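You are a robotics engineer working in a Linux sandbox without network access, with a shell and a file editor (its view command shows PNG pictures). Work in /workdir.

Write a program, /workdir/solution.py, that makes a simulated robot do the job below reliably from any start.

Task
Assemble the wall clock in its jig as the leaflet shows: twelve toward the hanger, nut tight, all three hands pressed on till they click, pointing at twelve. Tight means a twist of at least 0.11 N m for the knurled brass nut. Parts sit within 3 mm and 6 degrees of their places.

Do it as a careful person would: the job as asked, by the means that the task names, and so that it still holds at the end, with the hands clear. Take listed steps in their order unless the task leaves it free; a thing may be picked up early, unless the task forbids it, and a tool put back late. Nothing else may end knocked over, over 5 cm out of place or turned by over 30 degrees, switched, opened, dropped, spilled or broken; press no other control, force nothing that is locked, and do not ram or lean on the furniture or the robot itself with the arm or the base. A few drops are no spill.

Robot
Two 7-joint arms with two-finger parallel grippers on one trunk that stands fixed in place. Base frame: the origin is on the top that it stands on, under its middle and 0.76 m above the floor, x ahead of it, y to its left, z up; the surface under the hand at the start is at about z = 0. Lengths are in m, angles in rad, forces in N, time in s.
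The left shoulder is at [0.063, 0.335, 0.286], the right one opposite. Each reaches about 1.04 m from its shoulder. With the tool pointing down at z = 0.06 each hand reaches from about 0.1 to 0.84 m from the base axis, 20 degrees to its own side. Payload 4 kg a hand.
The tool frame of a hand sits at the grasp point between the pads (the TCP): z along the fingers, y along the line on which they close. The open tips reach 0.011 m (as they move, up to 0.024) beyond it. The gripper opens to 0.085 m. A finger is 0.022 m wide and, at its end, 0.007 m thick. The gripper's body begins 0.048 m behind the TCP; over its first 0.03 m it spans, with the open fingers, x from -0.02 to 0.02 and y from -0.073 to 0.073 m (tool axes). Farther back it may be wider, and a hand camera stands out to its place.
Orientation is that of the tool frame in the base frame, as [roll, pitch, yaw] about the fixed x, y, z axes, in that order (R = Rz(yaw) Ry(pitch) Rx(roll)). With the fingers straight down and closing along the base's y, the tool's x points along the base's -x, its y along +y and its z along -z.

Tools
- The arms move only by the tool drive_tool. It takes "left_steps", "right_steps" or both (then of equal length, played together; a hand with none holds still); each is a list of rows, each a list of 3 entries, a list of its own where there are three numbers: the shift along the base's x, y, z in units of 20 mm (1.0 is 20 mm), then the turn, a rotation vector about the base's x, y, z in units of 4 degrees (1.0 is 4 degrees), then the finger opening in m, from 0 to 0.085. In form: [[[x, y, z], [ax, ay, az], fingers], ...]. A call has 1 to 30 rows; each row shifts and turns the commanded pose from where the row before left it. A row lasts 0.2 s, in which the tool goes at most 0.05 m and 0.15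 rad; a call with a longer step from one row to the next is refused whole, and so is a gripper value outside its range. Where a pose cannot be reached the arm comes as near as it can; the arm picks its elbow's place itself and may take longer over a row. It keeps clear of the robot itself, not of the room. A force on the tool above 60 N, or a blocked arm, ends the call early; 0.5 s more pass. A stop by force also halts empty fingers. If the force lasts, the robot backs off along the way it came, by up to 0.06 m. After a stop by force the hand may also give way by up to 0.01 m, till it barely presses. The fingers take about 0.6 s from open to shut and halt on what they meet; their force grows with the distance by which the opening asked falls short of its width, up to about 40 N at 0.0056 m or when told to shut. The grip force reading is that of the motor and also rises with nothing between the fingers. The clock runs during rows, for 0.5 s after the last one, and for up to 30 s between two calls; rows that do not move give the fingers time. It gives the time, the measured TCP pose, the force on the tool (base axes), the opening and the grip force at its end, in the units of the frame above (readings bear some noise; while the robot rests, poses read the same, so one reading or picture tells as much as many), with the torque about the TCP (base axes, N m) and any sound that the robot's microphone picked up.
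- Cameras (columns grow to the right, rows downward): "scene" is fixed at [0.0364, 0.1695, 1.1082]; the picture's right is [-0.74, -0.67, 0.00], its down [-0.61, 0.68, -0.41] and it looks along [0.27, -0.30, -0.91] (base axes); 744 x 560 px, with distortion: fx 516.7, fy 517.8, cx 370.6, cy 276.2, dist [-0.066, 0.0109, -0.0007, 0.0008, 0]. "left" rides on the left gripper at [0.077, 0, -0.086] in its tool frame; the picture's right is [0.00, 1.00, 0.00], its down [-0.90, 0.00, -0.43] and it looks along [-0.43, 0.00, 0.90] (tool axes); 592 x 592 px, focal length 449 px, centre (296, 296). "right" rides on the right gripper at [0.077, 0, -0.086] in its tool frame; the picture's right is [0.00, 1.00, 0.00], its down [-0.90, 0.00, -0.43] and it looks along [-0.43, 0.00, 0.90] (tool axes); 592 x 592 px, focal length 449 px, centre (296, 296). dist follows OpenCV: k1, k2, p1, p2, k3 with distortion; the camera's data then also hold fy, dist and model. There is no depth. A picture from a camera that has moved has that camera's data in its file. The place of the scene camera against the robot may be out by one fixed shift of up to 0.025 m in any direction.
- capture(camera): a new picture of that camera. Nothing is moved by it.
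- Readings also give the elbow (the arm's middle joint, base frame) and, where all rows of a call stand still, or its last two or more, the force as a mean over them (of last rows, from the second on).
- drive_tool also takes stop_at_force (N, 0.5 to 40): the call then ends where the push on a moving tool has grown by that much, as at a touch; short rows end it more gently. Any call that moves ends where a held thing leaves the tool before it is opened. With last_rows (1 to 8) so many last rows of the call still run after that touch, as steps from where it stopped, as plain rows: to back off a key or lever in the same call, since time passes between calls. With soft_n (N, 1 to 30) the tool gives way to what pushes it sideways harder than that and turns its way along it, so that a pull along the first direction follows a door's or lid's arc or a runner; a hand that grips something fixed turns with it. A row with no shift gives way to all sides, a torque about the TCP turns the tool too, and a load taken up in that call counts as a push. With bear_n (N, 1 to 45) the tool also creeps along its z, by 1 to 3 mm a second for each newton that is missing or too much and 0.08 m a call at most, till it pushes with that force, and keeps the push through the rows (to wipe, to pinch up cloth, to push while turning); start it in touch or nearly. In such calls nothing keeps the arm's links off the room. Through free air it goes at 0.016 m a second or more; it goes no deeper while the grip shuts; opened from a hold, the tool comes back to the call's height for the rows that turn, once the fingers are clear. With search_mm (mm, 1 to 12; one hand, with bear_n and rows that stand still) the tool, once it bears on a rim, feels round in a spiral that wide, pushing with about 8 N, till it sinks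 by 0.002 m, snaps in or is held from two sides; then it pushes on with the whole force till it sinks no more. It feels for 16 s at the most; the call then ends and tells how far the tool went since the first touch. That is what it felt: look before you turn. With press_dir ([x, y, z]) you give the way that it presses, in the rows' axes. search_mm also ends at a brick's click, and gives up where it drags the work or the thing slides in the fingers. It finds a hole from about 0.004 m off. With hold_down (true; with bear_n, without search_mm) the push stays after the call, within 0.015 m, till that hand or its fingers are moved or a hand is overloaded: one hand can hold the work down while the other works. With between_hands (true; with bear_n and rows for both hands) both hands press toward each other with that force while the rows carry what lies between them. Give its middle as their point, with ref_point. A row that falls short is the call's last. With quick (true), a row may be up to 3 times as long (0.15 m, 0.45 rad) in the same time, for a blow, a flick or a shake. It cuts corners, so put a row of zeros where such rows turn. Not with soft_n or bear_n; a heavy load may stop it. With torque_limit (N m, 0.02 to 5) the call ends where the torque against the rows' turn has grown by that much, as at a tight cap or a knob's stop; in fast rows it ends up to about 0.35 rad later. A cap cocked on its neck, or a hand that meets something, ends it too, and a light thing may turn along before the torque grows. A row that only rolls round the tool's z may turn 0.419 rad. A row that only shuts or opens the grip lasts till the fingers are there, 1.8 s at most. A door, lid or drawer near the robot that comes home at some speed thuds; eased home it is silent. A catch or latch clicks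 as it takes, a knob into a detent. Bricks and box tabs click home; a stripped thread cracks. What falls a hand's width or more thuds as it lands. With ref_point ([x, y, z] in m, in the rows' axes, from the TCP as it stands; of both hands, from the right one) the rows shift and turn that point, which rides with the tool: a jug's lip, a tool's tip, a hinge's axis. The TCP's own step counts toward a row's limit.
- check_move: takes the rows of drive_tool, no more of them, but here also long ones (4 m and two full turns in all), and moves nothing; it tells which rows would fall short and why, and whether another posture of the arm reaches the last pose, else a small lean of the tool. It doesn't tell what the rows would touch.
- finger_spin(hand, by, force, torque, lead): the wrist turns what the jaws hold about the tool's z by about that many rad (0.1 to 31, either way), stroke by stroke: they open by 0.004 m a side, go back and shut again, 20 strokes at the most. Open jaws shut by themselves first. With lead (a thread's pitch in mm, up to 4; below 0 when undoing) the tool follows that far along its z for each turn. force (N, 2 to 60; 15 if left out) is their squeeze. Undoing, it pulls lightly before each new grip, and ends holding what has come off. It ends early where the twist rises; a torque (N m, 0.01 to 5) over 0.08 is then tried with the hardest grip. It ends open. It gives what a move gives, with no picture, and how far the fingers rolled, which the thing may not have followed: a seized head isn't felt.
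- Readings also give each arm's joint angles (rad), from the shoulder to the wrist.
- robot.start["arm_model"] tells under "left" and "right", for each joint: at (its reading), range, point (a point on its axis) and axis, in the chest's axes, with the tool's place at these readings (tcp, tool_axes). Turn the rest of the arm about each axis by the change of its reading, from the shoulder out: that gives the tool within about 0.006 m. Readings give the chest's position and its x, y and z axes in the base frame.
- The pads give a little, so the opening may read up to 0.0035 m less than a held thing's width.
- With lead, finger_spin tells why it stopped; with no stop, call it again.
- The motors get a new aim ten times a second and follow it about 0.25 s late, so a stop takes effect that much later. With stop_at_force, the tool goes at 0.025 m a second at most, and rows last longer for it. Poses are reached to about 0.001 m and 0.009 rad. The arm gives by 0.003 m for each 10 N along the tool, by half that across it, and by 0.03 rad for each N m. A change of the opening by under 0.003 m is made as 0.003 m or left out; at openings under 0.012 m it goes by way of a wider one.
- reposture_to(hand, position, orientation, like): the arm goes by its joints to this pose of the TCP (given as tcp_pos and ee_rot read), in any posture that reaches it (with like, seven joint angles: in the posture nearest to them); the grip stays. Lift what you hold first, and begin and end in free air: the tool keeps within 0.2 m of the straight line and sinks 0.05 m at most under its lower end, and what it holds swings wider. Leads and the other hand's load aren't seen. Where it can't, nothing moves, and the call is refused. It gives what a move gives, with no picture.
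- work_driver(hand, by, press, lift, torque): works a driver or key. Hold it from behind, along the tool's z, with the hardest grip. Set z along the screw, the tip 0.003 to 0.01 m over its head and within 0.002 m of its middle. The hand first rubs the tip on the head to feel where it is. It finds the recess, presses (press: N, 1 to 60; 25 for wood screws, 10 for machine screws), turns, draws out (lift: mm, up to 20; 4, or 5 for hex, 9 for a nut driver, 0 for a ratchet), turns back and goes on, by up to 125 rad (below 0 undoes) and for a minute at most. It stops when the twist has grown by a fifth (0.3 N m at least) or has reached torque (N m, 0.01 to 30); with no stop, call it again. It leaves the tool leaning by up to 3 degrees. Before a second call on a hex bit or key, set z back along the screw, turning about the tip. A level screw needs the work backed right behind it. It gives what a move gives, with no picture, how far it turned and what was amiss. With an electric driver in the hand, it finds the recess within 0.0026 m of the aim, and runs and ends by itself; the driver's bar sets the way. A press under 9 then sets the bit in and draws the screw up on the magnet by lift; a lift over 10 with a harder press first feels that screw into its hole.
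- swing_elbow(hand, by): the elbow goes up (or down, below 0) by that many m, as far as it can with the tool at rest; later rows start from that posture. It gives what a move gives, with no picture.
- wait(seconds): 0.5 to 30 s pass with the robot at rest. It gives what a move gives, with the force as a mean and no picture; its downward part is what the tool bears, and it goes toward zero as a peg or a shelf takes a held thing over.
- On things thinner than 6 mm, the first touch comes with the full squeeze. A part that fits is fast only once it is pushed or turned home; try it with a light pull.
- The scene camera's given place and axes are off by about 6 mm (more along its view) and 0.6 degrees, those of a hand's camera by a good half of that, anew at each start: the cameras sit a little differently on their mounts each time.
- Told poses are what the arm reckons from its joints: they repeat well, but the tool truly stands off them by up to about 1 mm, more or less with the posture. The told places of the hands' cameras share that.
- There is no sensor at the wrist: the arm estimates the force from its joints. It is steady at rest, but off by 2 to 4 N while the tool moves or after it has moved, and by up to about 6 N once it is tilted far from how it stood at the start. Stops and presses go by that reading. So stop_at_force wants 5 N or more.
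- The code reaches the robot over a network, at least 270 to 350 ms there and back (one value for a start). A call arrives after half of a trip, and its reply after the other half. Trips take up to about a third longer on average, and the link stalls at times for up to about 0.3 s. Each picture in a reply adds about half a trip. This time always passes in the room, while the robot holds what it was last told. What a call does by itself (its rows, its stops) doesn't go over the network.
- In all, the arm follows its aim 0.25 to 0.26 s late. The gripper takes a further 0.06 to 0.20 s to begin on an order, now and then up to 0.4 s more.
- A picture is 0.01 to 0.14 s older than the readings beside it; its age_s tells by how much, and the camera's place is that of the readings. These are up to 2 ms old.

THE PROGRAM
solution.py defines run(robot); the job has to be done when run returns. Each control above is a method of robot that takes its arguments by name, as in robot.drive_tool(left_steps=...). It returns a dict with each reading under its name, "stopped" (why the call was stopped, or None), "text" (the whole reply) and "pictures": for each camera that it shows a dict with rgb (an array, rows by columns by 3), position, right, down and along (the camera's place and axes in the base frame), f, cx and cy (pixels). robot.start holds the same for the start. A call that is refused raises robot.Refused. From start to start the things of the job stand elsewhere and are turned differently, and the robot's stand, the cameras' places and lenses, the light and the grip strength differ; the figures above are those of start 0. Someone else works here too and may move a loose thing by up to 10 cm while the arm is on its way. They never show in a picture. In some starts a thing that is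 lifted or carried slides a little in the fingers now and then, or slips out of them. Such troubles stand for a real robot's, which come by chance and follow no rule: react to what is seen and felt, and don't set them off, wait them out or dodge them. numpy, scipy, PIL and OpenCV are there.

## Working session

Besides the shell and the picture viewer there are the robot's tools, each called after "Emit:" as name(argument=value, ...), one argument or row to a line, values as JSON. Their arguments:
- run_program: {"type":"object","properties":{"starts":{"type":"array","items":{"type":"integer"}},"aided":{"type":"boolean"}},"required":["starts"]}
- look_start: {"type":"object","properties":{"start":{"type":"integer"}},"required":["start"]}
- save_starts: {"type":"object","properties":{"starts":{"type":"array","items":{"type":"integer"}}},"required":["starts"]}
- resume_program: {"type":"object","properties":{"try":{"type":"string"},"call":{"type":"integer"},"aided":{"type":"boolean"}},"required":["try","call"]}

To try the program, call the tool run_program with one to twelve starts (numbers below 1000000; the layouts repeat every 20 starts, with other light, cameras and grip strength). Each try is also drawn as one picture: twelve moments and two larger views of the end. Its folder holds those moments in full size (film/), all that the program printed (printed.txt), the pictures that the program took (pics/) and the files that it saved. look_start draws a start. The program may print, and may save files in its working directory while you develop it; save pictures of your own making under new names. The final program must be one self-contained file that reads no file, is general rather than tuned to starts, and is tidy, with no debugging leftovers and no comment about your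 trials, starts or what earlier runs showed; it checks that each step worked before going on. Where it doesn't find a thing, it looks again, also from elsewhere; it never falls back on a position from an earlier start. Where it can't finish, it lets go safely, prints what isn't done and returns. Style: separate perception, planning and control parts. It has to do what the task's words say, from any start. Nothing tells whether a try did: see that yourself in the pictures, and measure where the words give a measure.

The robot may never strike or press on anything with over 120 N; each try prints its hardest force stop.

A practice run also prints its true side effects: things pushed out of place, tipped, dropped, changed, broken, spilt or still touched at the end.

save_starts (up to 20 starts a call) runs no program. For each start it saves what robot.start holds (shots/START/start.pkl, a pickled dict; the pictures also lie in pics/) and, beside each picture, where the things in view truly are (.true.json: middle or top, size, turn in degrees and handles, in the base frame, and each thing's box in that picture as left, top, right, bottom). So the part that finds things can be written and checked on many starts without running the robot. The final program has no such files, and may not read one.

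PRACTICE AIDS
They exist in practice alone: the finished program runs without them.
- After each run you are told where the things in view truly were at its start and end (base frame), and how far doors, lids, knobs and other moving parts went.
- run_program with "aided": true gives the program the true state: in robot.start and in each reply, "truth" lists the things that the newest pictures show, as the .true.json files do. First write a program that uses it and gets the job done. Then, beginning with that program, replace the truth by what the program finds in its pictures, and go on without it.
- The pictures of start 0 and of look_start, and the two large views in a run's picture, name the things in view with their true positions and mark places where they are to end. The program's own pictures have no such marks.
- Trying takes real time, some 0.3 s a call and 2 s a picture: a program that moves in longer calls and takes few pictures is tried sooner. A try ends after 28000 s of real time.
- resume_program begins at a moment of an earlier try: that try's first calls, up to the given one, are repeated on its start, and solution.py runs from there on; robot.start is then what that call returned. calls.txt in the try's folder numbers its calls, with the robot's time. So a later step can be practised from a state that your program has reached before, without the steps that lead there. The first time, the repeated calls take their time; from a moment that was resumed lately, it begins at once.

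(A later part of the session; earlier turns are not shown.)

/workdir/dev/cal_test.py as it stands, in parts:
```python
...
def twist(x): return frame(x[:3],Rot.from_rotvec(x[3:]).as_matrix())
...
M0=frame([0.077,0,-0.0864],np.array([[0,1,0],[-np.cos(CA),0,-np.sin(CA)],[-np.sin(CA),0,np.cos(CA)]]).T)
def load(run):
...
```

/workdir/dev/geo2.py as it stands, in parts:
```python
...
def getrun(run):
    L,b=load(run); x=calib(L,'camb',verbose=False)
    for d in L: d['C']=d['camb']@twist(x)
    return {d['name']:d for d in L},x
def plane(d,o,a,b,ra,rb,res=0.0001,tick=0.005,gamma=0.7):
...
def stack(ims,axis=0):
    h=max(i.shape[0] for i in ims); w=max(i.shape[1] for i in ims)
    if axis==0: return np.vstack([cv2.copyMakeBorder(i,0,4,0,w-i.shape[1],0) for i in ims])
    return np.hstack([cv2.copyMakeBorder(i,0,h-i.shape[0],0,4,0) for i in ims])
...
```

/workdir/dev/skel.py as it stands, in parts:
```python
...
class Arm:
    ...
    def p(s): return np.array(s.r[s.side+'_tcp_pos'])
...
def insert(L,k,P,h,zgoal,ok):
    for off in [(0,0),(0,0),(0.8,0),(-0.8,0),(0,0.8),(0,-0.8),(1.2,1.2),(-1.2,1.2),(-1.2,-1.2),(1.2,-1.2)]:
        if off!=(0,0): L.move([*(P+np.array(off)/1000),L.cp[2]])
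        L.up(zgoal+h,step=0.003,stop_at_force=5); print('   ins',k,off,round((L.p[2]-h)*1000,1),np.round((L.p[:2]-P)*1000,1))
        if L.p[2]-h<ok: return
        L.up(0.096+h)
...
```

```bash
cd /workdir; cat dev/cal_test.py; cat dev/geo2.py; cat dev/mont.py; ls runs/013_start113 runs/013_start100; ls shots 2>/dev/null | head -30
```

```text
import pickle,numpy as np,cv2,sys,glob
from scipy.spatial.transform import Rotation as Rot
from scipy.optimize import least_squares
np.set_printoptions(precision=3,suppress=True,linewidth=200)
def frame(p,R):
    T=np.eye(4); T[:3,:3]=R; T[:3,3]=p; return T
def twist(x): return frame(x[:3],Rot.from_rotvec(x[3:]).as_matrix())
CA=np.radians(25.48)
M0=frame([0.077,0,-0.0864],np.array([[0,1,0],[-np.cos(CA),0,-np.sin(CA)],[-np.sin(CA),0,np.cos(CA)]]).T)
def load(run):
    L=pickle.load(open(run+'/log.pkl','rb'))
    for d in L:
        p=d['pic']; d['cam']=frame(p['position'],Rot.from_matrix(np.array([p['right'],p['down'],p['along']]).T).as_matrix()); d['tcp']=frame(d['p'],d['R'])
        d['file']=run+'/'+d['name']+'.png'
    b=np.mean([d['cam'][:3,3]-(d['tcp']@M0)[:3,3] for d in L],0)
    for d in L:
        d['camb']=d['cam'].copy(); d['camb'][:3,3]-=b; d['camt']=d['tcp']@M0
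        A,B=d['camb'],d['camt']; d['cama']=frame((A[:3,3]+B[:3,3])/2,Rot.from_matrix([A[:3,:3],B[:3,:3]]).mean().as_matrix())
    return L,b
def proj(P,C):
    q=(P-C[:3,3])@C[:3,:3]; return q[...,:2]/q[...,2:]*449.3+295.5
def back(uv,C,z):
    r=np.c_[(uv-295.5)/449.3,np.ones(len(uv))]@C[:3,:3].T; return C[:3,3]+r*((z-C[2,3])/r[:,2:])
def rect(im,C,c,z,half,res):
    g=np.arange(-half,half+1e-9,res); X,Y=np.meshgrid(c[0]+g,c[1]+g)
    uv=proj(np.stack([X,Y,np.full_like(X,z)],-1),C).astype(np.float32)
    return cv2.remap(im,uv[...,0],uv[...,1],cv2.INTER_LINEAR)
def calib(L,key,z=0.055,verbose=True):
    V=[d for d in L if d['name'].endswith('cal')]
    D=np.array(V[0]['truth']['berry clock dial']['centre'][:2]); x=np.zeros(6); res=0.0004; half=0.08
    ims=[cv2.cvtColor(cv2.imread(d['file']),cv2.COLOR_BGR2GRAY) for d in V]
    for it in range(2):
        C=[d[key]@twist(x) for d in V]
        R=[rect(im,c,D,z,half,res) for im,c in zip(ims,C)]
        R=[cv2.GaussianBlur(r.astype(np.float32),(0,0),1.0)/(cv2.GaussianBlur(r.astype(np.float32),(0,0),14)+10) for r in R]
        R=[np.clip(r*150,0,255).astype(np.uint8) for r in R]
        mask=np.zeros_like(R[0]); cv2.circle(mask,(200,200),int(0.058/res),255,-1); cv2.circle(mask,(200,200),int(0.012/res),0,-1)
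        p0=cv2.goodFeaturesToTrack(R[0],80,0.05,12,mask=mask,blockSize=9)
        U=[];OK=[]
        for r,c in zip(R,C):
            p,st,err=cv2.calcOpticalFlowPyrLK(R[0],r,p0,None,winSize=(21,21),maxLevel=3 if it==0 else 1)
            p=p[:,0]; P=np.c_[D-half+p*res,np.full(len(p),z)]; uv=proj(P,c); U.append(uv)
            OK.append((st[:,0]>0)&(err[:,0]<12)&(uv.min(1)>15)&(uv.max(1)<577))
        OK=np.array(OK)
        def resid(x):
            P=np.array([back(u,d[key]@twist(x),z)[:,:2] for u,d in zip(U,V)])
            m=(P*OK[...,None]).sum(0)/np.maximum(OK.sum(0),1)[:,None]
            return ((P-m)*OK[...,None])*1000
        s=least_squares(lambda x:resid(x).ravel(),x,x_scale=[1e-3]*3+[5e-3]*3,loss='soft_l1',f_scale=0.2); x=s.x
        r=resid(x); OK&=np.linalg.norm(r,axis=2)<1.0
    r=resid(x); mean=r.sum(1)/OK.sum(1)[:,None]
    if verbose: print(key,'mount',x[:3]*1000,np.degrees(x[3:]),'n',OK.sum(1),'rms %.3f'%np.sqrt((r**2).sum()/OK.sum()/2),'view means rms %.3f'%np.sqrt((mean**2).mean()))
    return x
if __name__=='__main__':
    for run in sorted(glob.glob('runs/013*')):
        L,b=load(run); print(run,'b',b*1000)
        for key in ['camt','camb','cama']: calib(L,key)
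import sys; sys.path.insert(0,'dev')
from cal_test import *
def getrun(run):
    L,b=load(run); x=calib(L,'camb',verbose=False)
    for d in L: d['C']=d['camb']@twist(x)
    return {d['name']:d for d in L},x
def plane(d,o,a,b,ra,rb,res=0.0001,tick=0.005,gamma=0.7):
    A,Bv=np.meshgrid(np.arange(ra[0],ra[1],res),np.arange(rb[1],rb[0],-res))
    P=np.array(o)+A[...,None]*np.array(a)+Bv[...,None]*np.array(b)
    uv=proj(P,d['C']).astype(np.float32)
    im=cv2.remap(cv2.imread(d['file']),uv[...,0],uv[...,1],cv2.INTER_CUBIC)
    im=(255*(im/255.)**gamma).astype(np.uint8); g=im.copy()
    for t in np.arange(np.ceil(rb[0]/tick-1e-6)*tick,rb[1],tick):
        r=int(round((rb[1]-t)/res)); cv2.line(g,(0,r),(im.shape[1],r),(0,255,0),1); cv2.putText(im,'%.0f'%(t*1000),(2,r-2),0,0.4,(255,255,0),1)
    for t in np.arange(np.ceil(ra[0]/tick-1e-6)*tick,ra[1],tick):
        r=int(round((t-ra[0])/res)); cv2.line(g,(r,0),(r,im.shape[0]),(0,255,0),1); cv2.putText(im,'%.0f'%(t*1000),(r+2,12),0,0.4,(255,255,0),1)
    return cv2.addWeighted(im,0.75,g,0.25,0)
def stack(ims,axis=0):
    h=max(i.shape[0] for i in ims); w=max(i.shape[1] for i in ims)
    if axis==0: return np.vstack([cv2.copyMakeBorder(i,0,4,0,w-i.shape[1],0) for i in ims])
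    return np.hstack([cv2.copyMakeBorder(i,0,h-i.shape[0],0,4,0) for i in ims])
if __name__=='__main__':
    V,x=getrun('runs/013_start113'); B=np.array([0.305,0.03,0])
    ims=[plane(V[n],B+[-0.062,y,0.06],[1,0,0],[0,1,0],[-0.01,0.07],[-0.011,0.011],res=0.00007) for n,y in [('43_hour_above',-0.135),('51_minute_above',-0.199),('59_second_above',-0.262)]]
    V2,x=getrun('runs/013_start102')
    ims.append(plane(V2['58_minute_near'],[0.2145,0.027,0.047],[1,0,0],[0,1,0],[-0.01,0.07],[-0.008,0.008],res=0.00007))
    cv2.imwrite('view/a.png',stack(ims))
    cv2.imwrite('view/b.png',stack([plane(V['09_shaft_top'],B+[0,0,0.057],[0,-1,0],[1,0,0],[-0.04,0.04],[-0.04,0.06],res=0.00011),plane(V['03_cal'],B+[0,0.2,0.055],rz35[:,1]*-1,rz35[:,0],[-0.03,0.08],[-0.02,0.08],res=0.00011) if (rz35:=Rot.from_rotvec([0,0,np.radians(35)]).as_matrix()) is not None else 0],1))
import sys, cv2, numpy as np
# usage: mont.py out cols scale [rot] files...
out=sys.argv[1]; cols=int(sys.argv[2]); sc=float(sys.argv[3]); fs=sys.argv[4:]
rot=False; crop=None
if fs[0]=='rot': rot=True; fs=fs[1:]
if fs[0].startswith('crop='): crop=[int(v) for v in fs[0][5:].split(',')]; fs=fs[1:]
ims=[]
for f in fs:
    im=cv2.imread(f)
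    if crop: im=im[crop[1]:crop[3],crop[0]:crop[2]]
    if rot: im=im[::-1,::-1].copy()
    im=cv2.resize(im,None,fx=sc,fy=sc,interpolation=cv2.INTER_CUBIC if sc>1 else cv2.INTER_AREA)
    cv2.putText(im,'/'.join(f.split('/')[-2:])[-34:],(4,14),0,0.45,(0,255,255),1)
    ims.append(im)
h=max(i.shape[0] for i in ims); w=max(i.shape[1] for i in ims)
ims=[cv2.copyMakeBorder(i,0,h-i.shape[0],0,w-i.shape[1],0) for i in ims]
while len(ims)%cols: ims.append(np.zeros_like(ims[0]))
cv2.imwrite(out,np.vstack([np.hstack(ims[i:i+cols]) for i in range(0,len(ims),cols)]))
runs/013_start100:
00_overview.png
01_left.png
02_cal.png
03_cal.png
04_cal.png
05_cal.png
06_cal.png
07_cal.png
08_shaft.png
09_shaft_top.png
10_right.png
11_gasket_above.png
12_gasket_near.png
13_gasket_grip.png
14_gasket_lift.png
15_gasket_over.png
16_gasket_in.png
17_gasket_done.png
18_dial_above.png
19_dial_near.png
20_dial_grip.png
21_dial_lift.png
22_dial_over.png
23_dial_in.png
24_dial_done.png
25_washer_above.png
26_washer_near.png
27_washer_grip.png
28_washer_lift.png
29_washer_over.png
30_washer_lost.png
31_washer_above.png
32_washer_near.png
33_washer_grip.png
34_washer_lift.png
35_washer_lost.png
36_washer_above.png
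37_washer_near.png
38_washer_grip.png
39_washer_lift.png
40_washer_lost.png
41_washer_above.png
42_washer_near.png
43_washer_grip.png
44_washer_lift.png
45_washer_lost.png
calls.txt
film
film.png
log.pkl
pics
printed.txt
solution.py

runs/013_start113:
00_overview.png
01_left.png
02_cal.png
03_cal.png
04_cal.png
05_cal.png
06_cal.png
07_cal.png
08_shaft.png
09_shaft_top.png
10_right.png
11_gasket_above.png
12_gasket_near.png
13_gasket_grip.png
14_gasket_lift.png
15_gasket_over.png
16_gasket_in.png
17_gasket_done.png
18_dial_above.png
19_dial_near.png
20_dial_grip.png
21_dial_lift.png
22_dial_over.png
23_dial_in.png
24_dial_done.png
25_washer_above.png
26_washer_near.png
27_washer_grip.png
28_washer_lift.png
29_washer_over.png
30_washer_in.png
31_washer_done.png
32_nut_above.png
33_nut_near.png
34_nut_grip.png
35_nut_lift.png
36_nut_over.png
37_nut_in.png
38_nut_spin.png
39_nut_spin.png
40_nut_spin.png
41_nut_spin.png
42_nut_done.png
43_hour_above.png
44_hour_near.png
45_hour_grip.png
46_hour_lift.png
47_hour_over.png
48_hour_in.png
49_hour_loose.png
50_hour_done.png
51_minute_above.png
52_minute_near.png
53_minute_grip.png
54_minute_lift.png
55_minute_over.png
56_minute_in.png
57_minute_loose.png
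58_minute_done.png
59_second_above.png
60_second_near.png
61_second_grip.png
62_second_lift.png
63_second_over.png
64_second_in.png
65_second_loose.png
66_second_done.png
67_end.png
calls.txt
film
film.png
log.pkl
pics
printed.txt
solution.py
0
1
10
11
12
13
14
15
16
17
18
19
2
3
4
5
6
7
8
9
```

```bash
cd /workdir; R=runs/013_start113; python dev/mont.py view/a.png 4 0.75 rot $R/00_overview.png $R/01_left.png $R/03_cal.png $R/08_shaft.png $R/09_shaft_top.png $R/10_right.png $R/11_gasket_above.png $R/12_gasket_near.png $R/14_gasket_lift.png $R/15_gasket_over.png $R/17_gasket_done.png $R/22_dial_over.png;  python dev/mont.py view/b.png 4 0.75 rot $R/24_dial_done.png $R/25_washer_above.png $R/29_washer_over.png $R/31_washer_done.png $R/32_nut_above.png $R/36_nut_over.png $R/42_nut_done.png $R/43_hour_above.png $R/47_hour_over.png $R/55_minute_over.png $R/63_second_over.png $R/66_second_done.png
```

```text
(no output)
```

View /workdir/view/a.png

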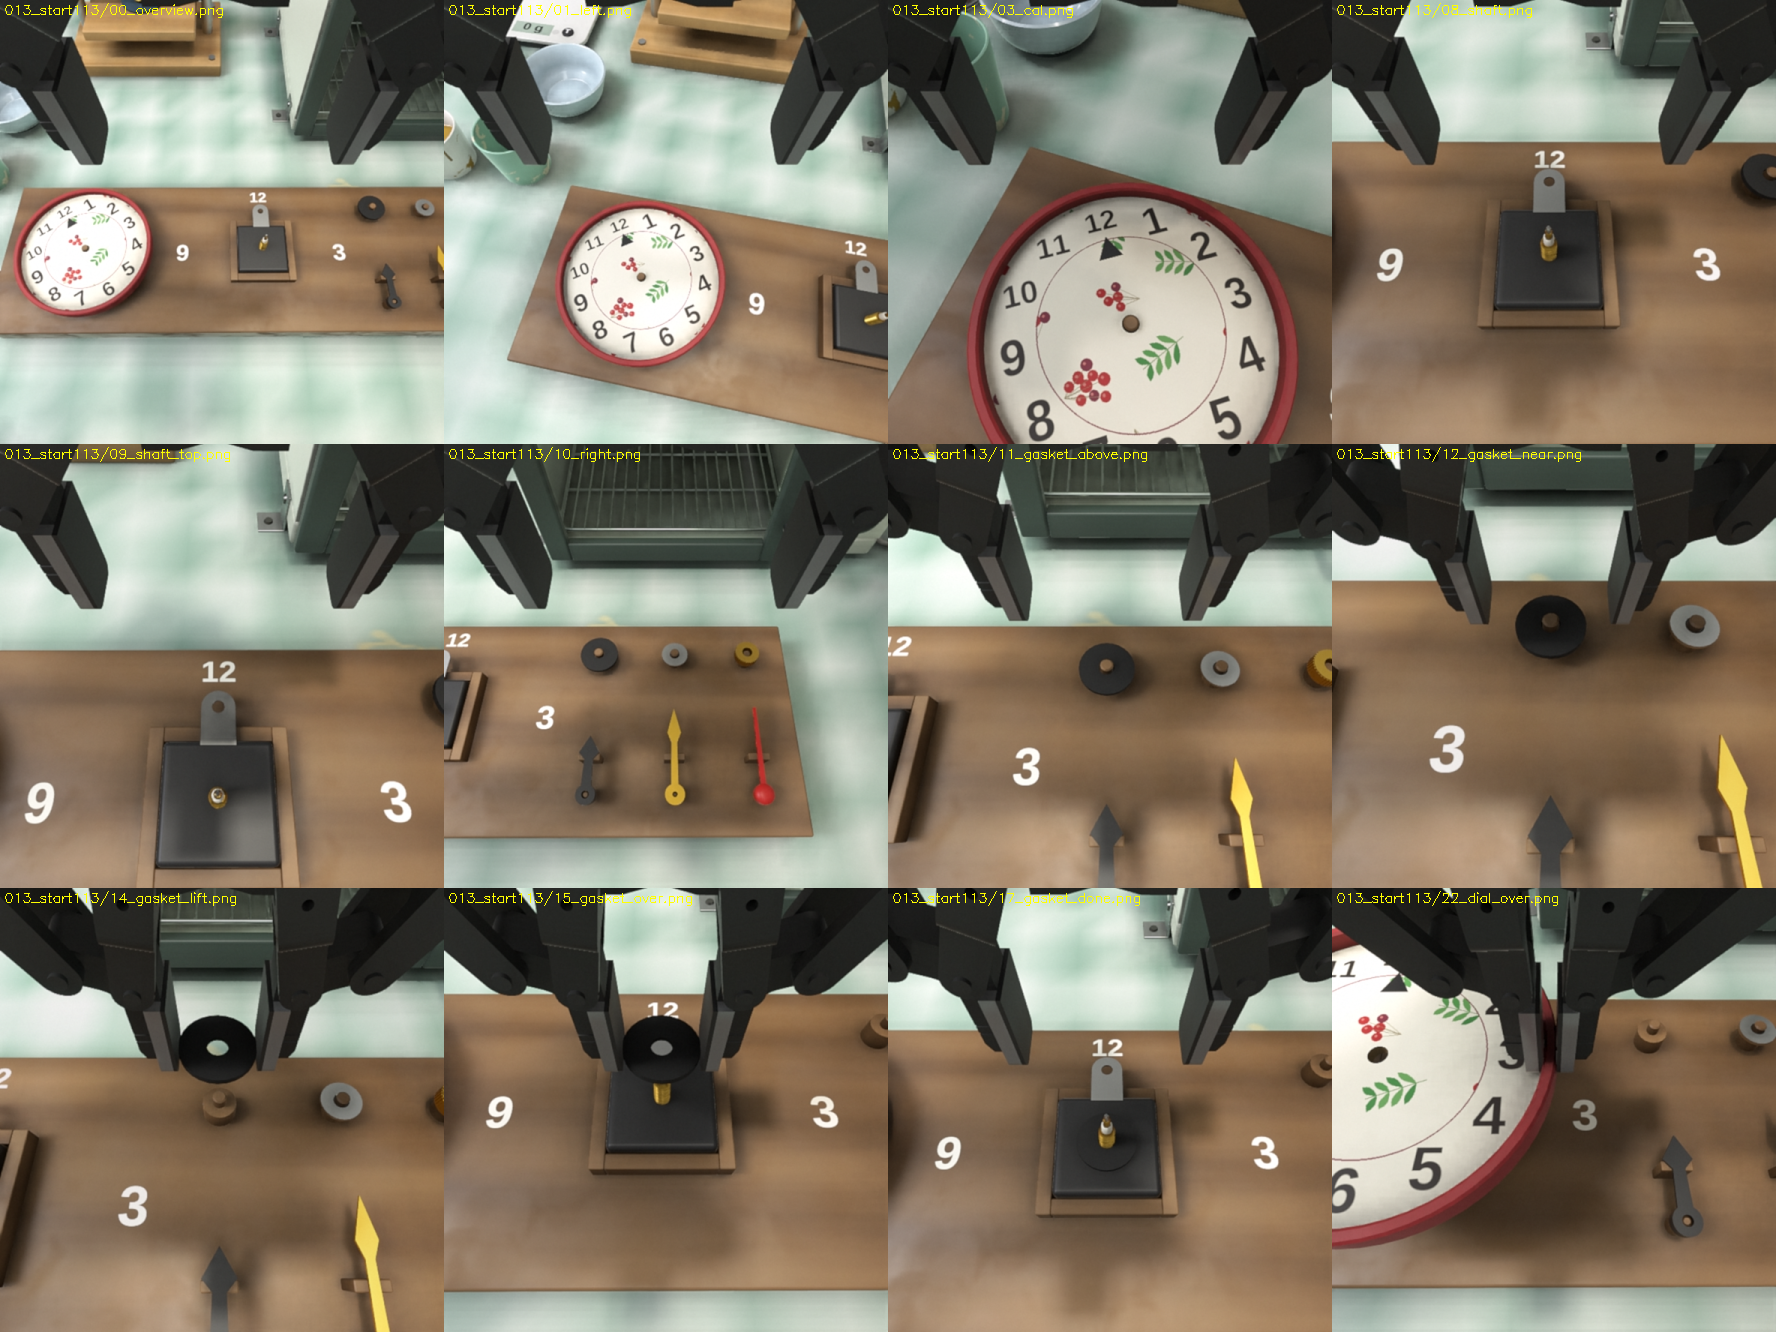

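View /workdir/view/b.png

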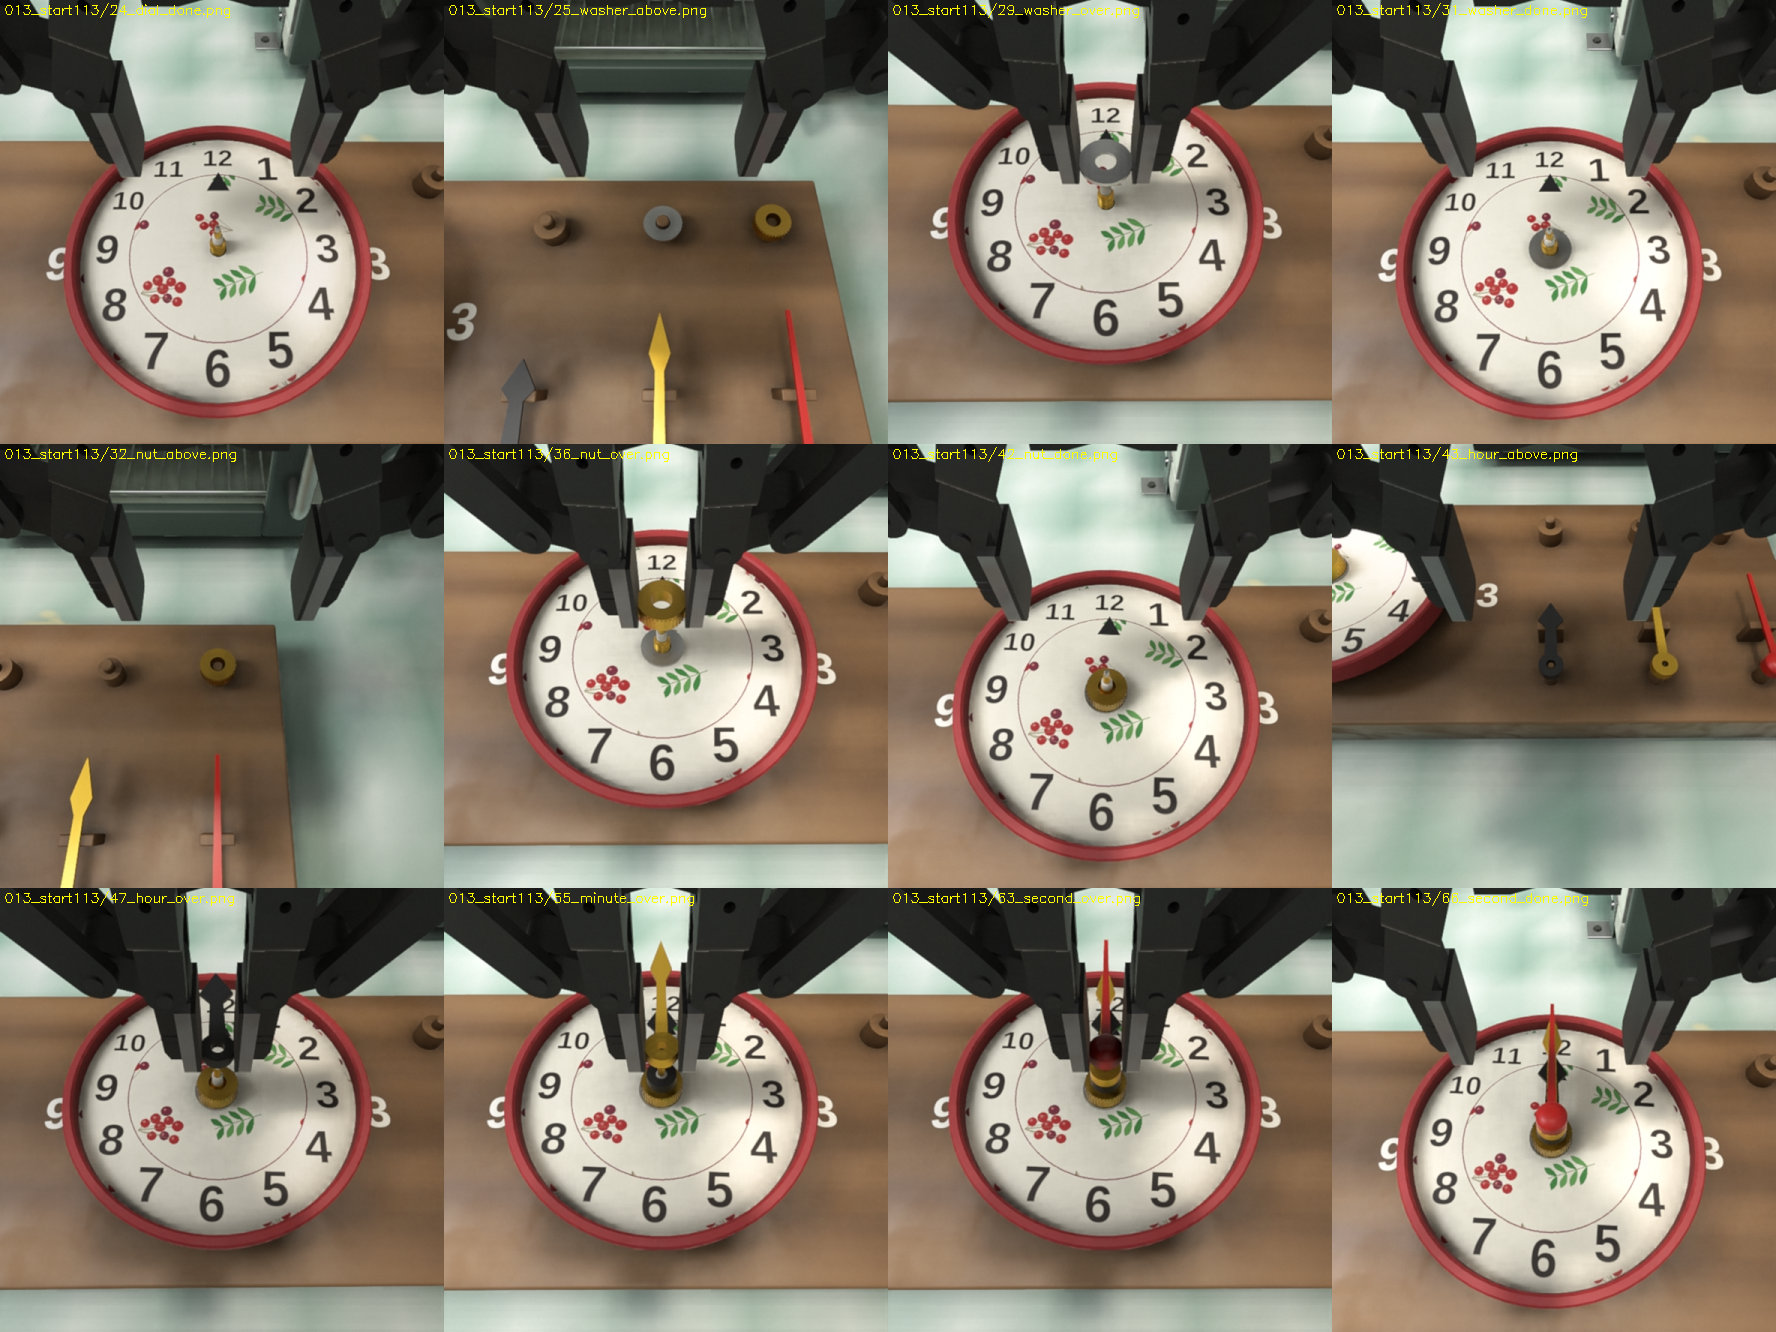

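```bash
cd /workdir; python dev/mont.py view/a.png 4 0.75 rot runs/013_start100/{00_overview,10_right,30_washer_lost,32_washer_near}.png runs/013_start102/{00_overview,10_right,56*,58*}.png runs/013_start103/{00_overview,10_right,37*,38*}.png 2>&1 || ls runs/013_start102; ls shots/0 shots/0/pics; python dev/mont.py view/b.png 5 0.48 $(for i in $(seq 0 19); do ls shots/$i/pics/*scene.png; done)
```

```text
shots/0:
pics
start.pkl

shots/0/pics:
000_left.json
000_left.png
000_left.true.json
000_right.json
000_right.png
000_right.true.json
000_scene.json
000_scene.png
000_scene.true.json
```

View /workdir/view/a.png

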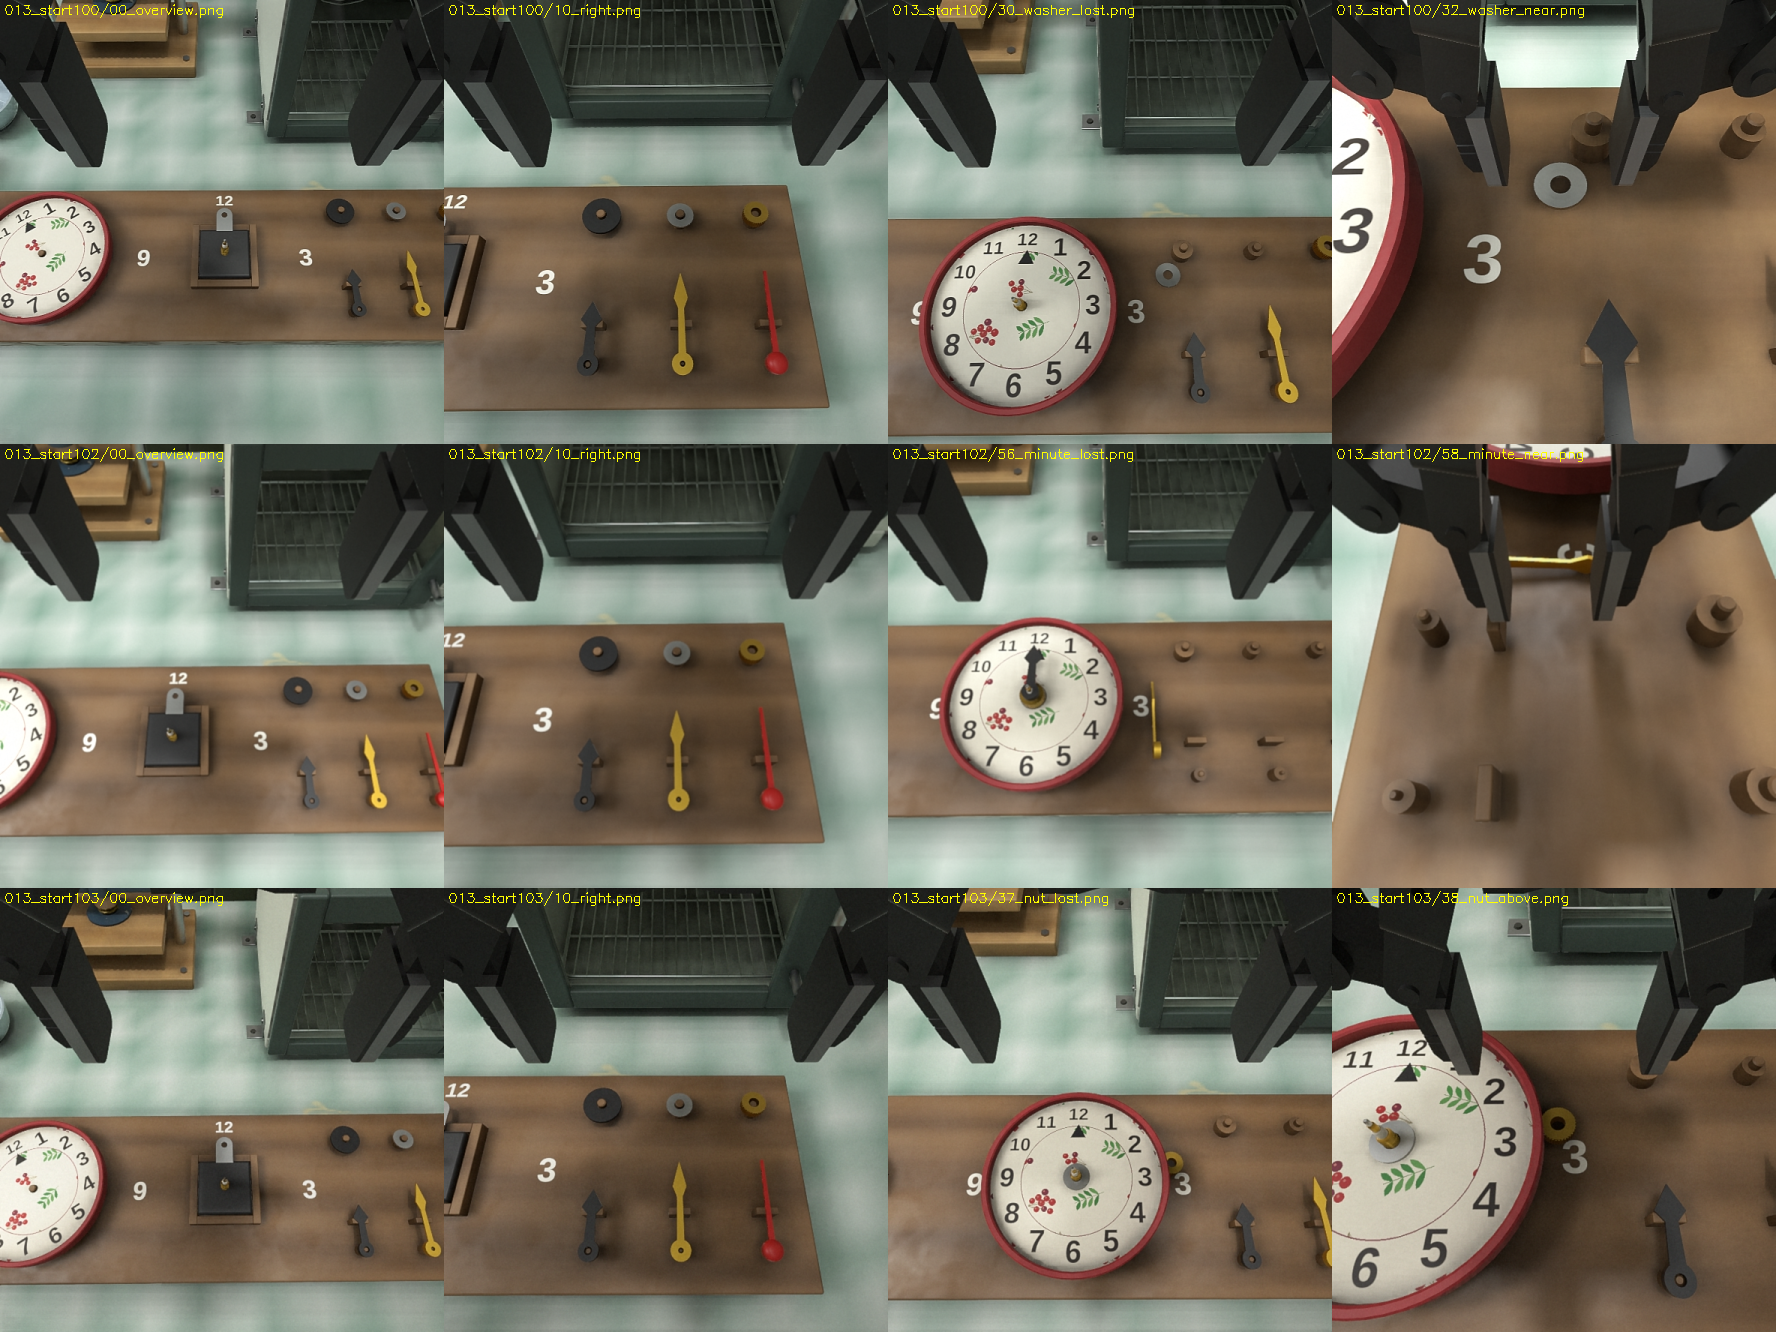

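View /workdir/view/b.png

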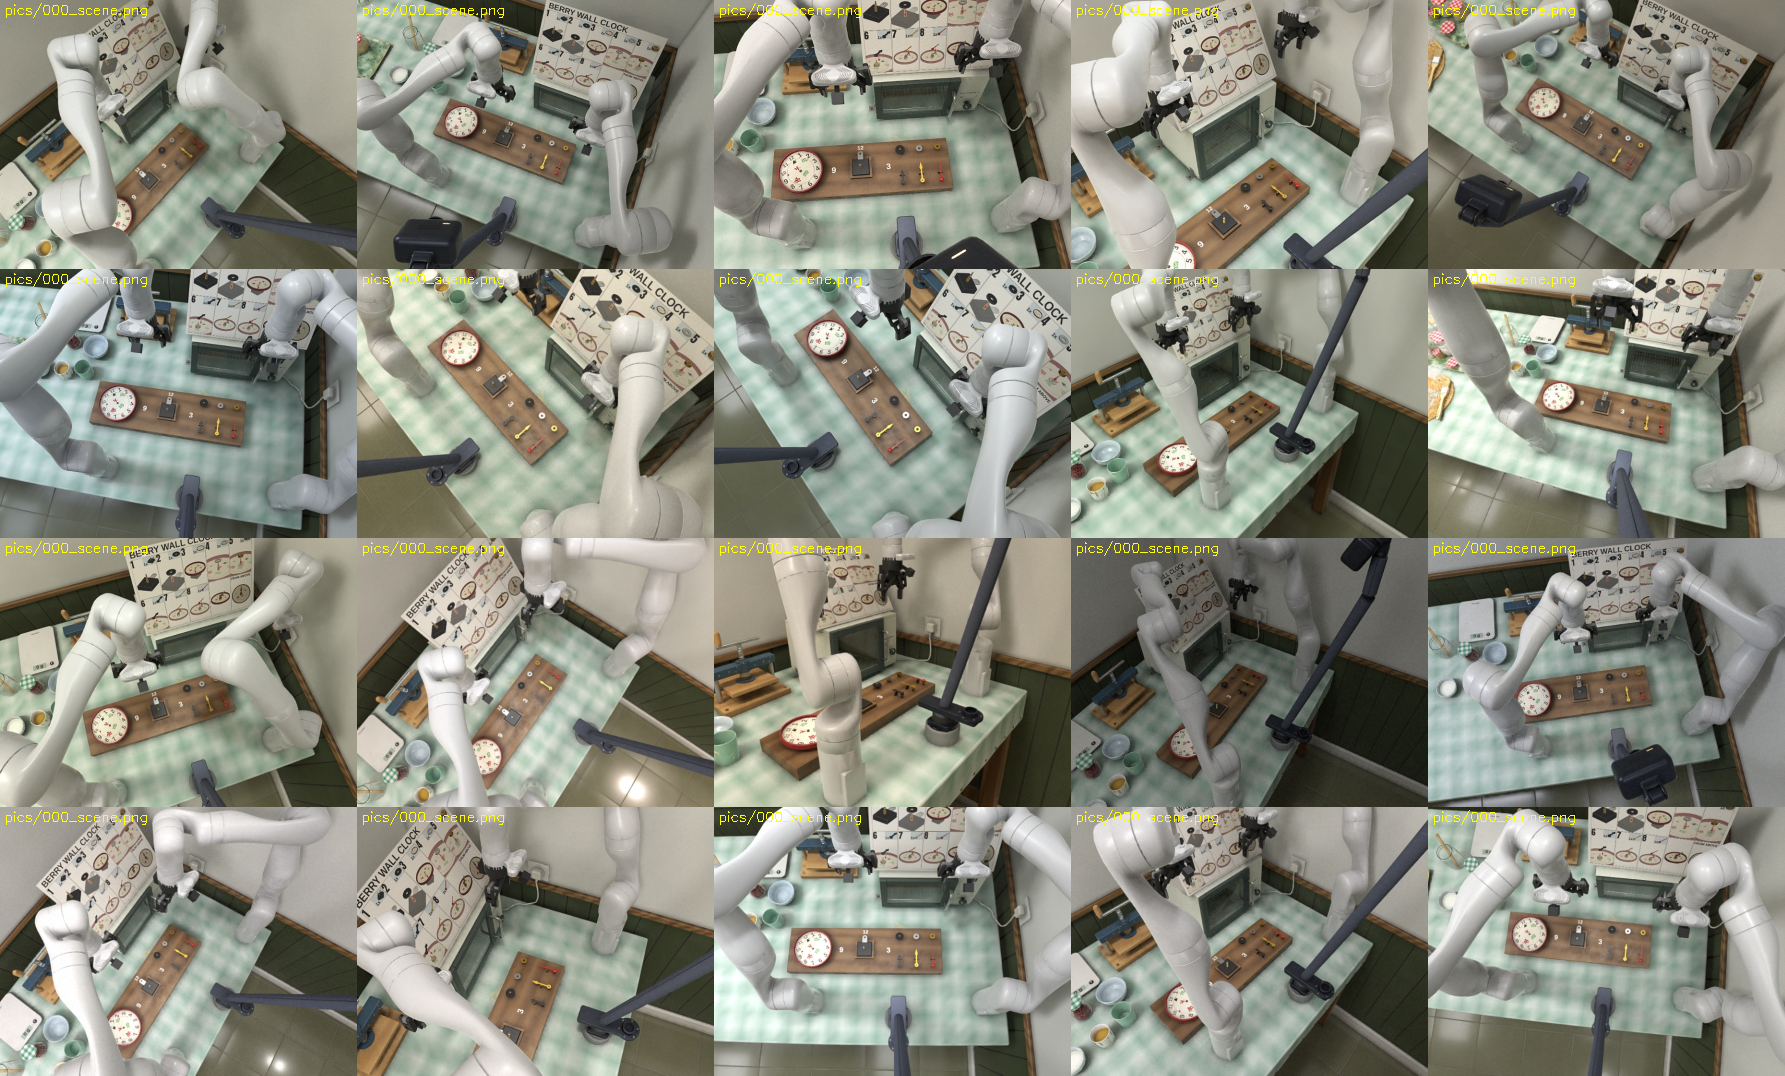

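```bash
cd /workdir; python - <<'E'
import pickle,numpy as np,json
from scipy.spatial.transform import Rotation as Rot
np.set_printoptions(precision=4,suppress=True,linewidth=200)
for i in range(20):
    s=pickle.load(open(f'shots/{i}/start.pkl','rb')); p=s['pictures']['left']
    R=Rot.from_euler('xyz',s['left_ee_rot']).as_matrix()
    if i%4==0: print(i,{k:v for k,v in p.items() if k not in('rgb','position','right','down','along')},(np.array(p['position'])-s['left_tcp_pos'])@R,np.array(p['along'])@R,p['rgb'].shape)
print(s.keys()); print(s['arm_model']['left']['range'])
t=json.load(open('shots/2/pics/000_scene.true.json'))
for x in (t if isinstance(t,list) else t['things']):
    if any(k in x['name'] for k in('jig','movement','board','second')): print(x)
E
grep -n "spin" -A0 runs/013_start113/printed.txt | cut -c1-420; grep -n "ins \|in hand\|gripped" runs/013_start113/printed.txt | cut -c1-200
python - <<'E'
import sys; sys.path.insert(0,'/workdir/dev')
from geo2 import *
V,x=getrun('runs/013_start100')
d=V['14_gasket_lift']; T=d['C']@np.linalg.inv(M0@twist(x))
a=plane(d,(T@[0.011,0,0,1])[:3],T[:3,1],-T[:3,2],[-0.01,0.06],[-0.03,0.045],res=0.0001,gamma=0.45)
V,x=getrun('runs/013_start113')
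d=V['60_second_near']; 
c=np.array([0.305-0.062,0.03-0.262,0.054])
b=plane(V['51_minute_above'],c,[0.6,0.8,0],[0,0,1],[-0.015,0.02],[-0.018,0.02],res=0.00007,gamma=0.6)
e=plane(d,c,[0,1,0],[0,0,1],[-0.015,0.015],[-0.018,0.02],res=0.00007,gamma=0.6)
cv2.imwrite('view/a.png',stack([a,b,e],1))
E
```

```text
0 {'f': 449.3, 'cx': 296.0, 'cy': 296.0, 'age_s': 0.118} [ 0.0776  0.0012 -0.0865] [-0.4305  0.0005  0.9027] (592, 592, 3)
4 {'f': 449.3, 'cx': 296.0, 'cy': 296.0, 'age_s': 0.112} [ 0.0777 -0.0005 -0.0863] [-0.4306 -0.0011  0.9026] (592, 592, 3)
8 {'f': 449.3, 'cx': 296.0, 'cy': 296.0, 'age_s': 0.135} [ 0.0756  0.0007 -0.0863] [-0.4301  0.0009  0.9028] (592, 592, 3)
12 {'f': 449.3, 'cx': 296.0, 'cy': 296.0, 'age_s': 0.102} [ 0.0783  0.0005 -0.086 ] [-0.4302  0.0006  0.9027] (592, 592, 3)
16 {'f': 449.3, 'cx': 296.0, 'cy': 296.0, 'age_s': 0.042} [ 0.0778 -0.0006 -0.0862] [-0.4302  0.001   0.9028] (592, 592, 3)
dict_keys(['stopped', 'text', 'clock', 'left_tcp_pos', 'left_ee_rot', 'left_force', 'left_torque', 'left_width', 'left_finger_force', 'left_joint angles', 'left_elbow', 'right_tcp_pos', 'right_ee_rot', 'right_force', 'right_torque', 'right_width', 'right_finger_force', 'right_joint angles', 'right_elbow', 'chest position', 'chest axes', 'pictures', 'arm_model'])
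[[-3.05433, 3.05433], [-2.19911, 2.19911], [-3.05433, 3.05433], [0.03491, 2.53073], [-3.05433, 3.05433], [-2.04204, 2.04204], [-3.05433, 3.05433]]
{'name': 'second hand', 'centre': [0.221, -0.132, 0.058], 'size': [0.014, 0.071, 0.008], 'yaw': -90.0, 'tilt': 0, 'foot_top_z': [0.054, 0.062], 'box': [468, 334, 479, 377]}
{'name': 'clock movement', 'centre': [0.268, 0.13, 0.066], 'size': [0.056, 0.082, 0.052], 'yaw': -90.0, 'tilt': 0, 'foot_top_z': [0.04, 0.092], 'box': [288, 315, 325, 366]}
{'name': 'clock work board', 'centre': [0.255, 0.13, 0.03], 'size': [0.6, 0.18, 0.059], 'yaw': -90.0, 'tilt': 0, 'foot_top_z': [0.0, 0.059], 'box': [117, 287, 499, 422]}
32:spin t 182.3 p [0.3055, 0.0315, 0.0969] rot [  0.   -0.3 -90. ] F [-0.6, -0.5, -0.6] w 0.0308 gf 0.0 stop  ['fingers rolled: 14.137', 'strokes: 6']
33:      >> 38_nut_spin berry clock dial [0.305, 0.03, 0.067] -92.0 0 [0.06, 0.074]
34:      >> 38_nut_spin steel washer [0.305, 0.03, 0.066] -92.0 0 [0.065, 0.067]
35:      >> 38_nut_spin knurled brass nut [0.305, 0.03, 0.075] -180.0 0 [0.071, 0.079]
36:spin t 226.4 p [0.3047, 0.0301, 0.0962] rot [ -0.5  -0.2 -65.9] F [-0.8, 0.7, 0.3] w 0.0295 gf 0.0 stop  ['fingers rolled: 9.006', 'strokes: 4']
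37:      >> 39_nut_spin rubber gasket [0.305, 0.03, 0.059] -92.0 0 [0.057, 0.06]
38:      >> 39_nut_spin knurled brass nut [0.305, 0.03, 0.073] 25.0 0 [0.069, 0.077]
39:spin t 271.6 p [0.3055, 0.031, 0.0954] rot [ -0.6   0.1 -41.7] F [0.6, 0.6, -0.4] w 0.0295 gf 0.0 stop  ['fingers rolled: 9.006', 'strokes: 4']
40:      >> 40_nut_spin knurled brass nut [0.305, 0.031, 0.072] -131.0 0 [0.068, 0.076]
41:spin t 310.0 p [0.3058, 0.0305, 0.0951] rot [-0.4  1.1 49.8] F [-0.5, -0.5, -0.5] w 0.0295 gf 0.1 stop the twist at the wrist rose to the torque asked for ['fingers rolled: 5.585', 'strokes: 4']
42:      >> 41_nut_spin knurled brass nut [0.305, 0.03, 0.071] -100.0 0 [0.067, 0.075]
5:gasket gripped t 38.9 p [0.357, -0.1049, 0.0743] rot [ 0.1 -0.1  0.1] F [-0.3, 0.0, 0.8] w 0.0321 gf 20.8 stop  []
9:   in hand gasket [0.2 0. ] -90.0 2 -23.0 0.0321
10:   ins gasket (0, 0) 57.9 [0.3 0.1]
13:dial gripped t 63.2 p [0.3463, 0.171, 0.079] rot [ 0.3  0.2 34.8] F [-1.2, 1.9, 1.1] w 0.0064 gf 35.0 stop  []
16:   in hand dial [-1.  71.5] -90.0 0 -29.6 0.0064
17:   ins dial (0, 0) 58.8 [-0.1 -0.3]
20:washer gripped t 87.6 p [0.3571, -0.1699, 0.0747] rot [-0.  -0.   0.1] F [-0.9, 1.3, 1.3] w 0.022 gf 35.9 stop  []
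23:   in hand washer [-0.3  0. ] -90.0 1 -22.8 0.022
24:   ins washer (0, 0) 66.1 [ 0.6 -0.1]
26:nut gripped t 112.2 p [0.3568, -0.2318, 0.0751] rot [-0.1 -0.   0.1] F [0.2, 1.2, 0.4] w 0.0196 gf 35.5 stop  []
29:   in hand nut [-0.1 -0.4] -90.0 1 -24.9 0.0196
30:   ins nut (0, 0) 73.1 [ 0.1 -0.2]
43:hour gripped t 324.6 p [0.2428, -0.1053, 0.0795] rot [ 0.1 -0.1 -0.1] F [-0.6, 0.6, 0.9] w 0.014 gf 35.5 stop  []
46:   in hand hour [ 0.1 -0. ] -89.0 0 -26.0 0.014
47:   ins hour (0, 0) 76.7 [-0.1 -0.2]
53:minute gripped t 356.7 p [0.2435, -0.1689, 0.0784] rot [ 0.1 -0.1  0.2] F [-0.3, 1.3, 1.0] w 0.014 gf 35.6 stop  []
56:   in hand minute [-0.3  0.3] -90.0 1 -24.7 0.014
57:   ins minute (0, 0) 82.9 [0.6 0.2]
63:second gripped t 389.1 p [0.244, -0.2316, 0.0787] rot [0.1 0.1 0.1] F [-1.0, 0.3, 0.8] w 0.014 gf 36.0 stop  []
66:   in hand second [-0.8 -0.2] -90.0 0 -25.4 0.014
67:   ins second (0, 0) 89.2 [ 0.3 -0.8]
```

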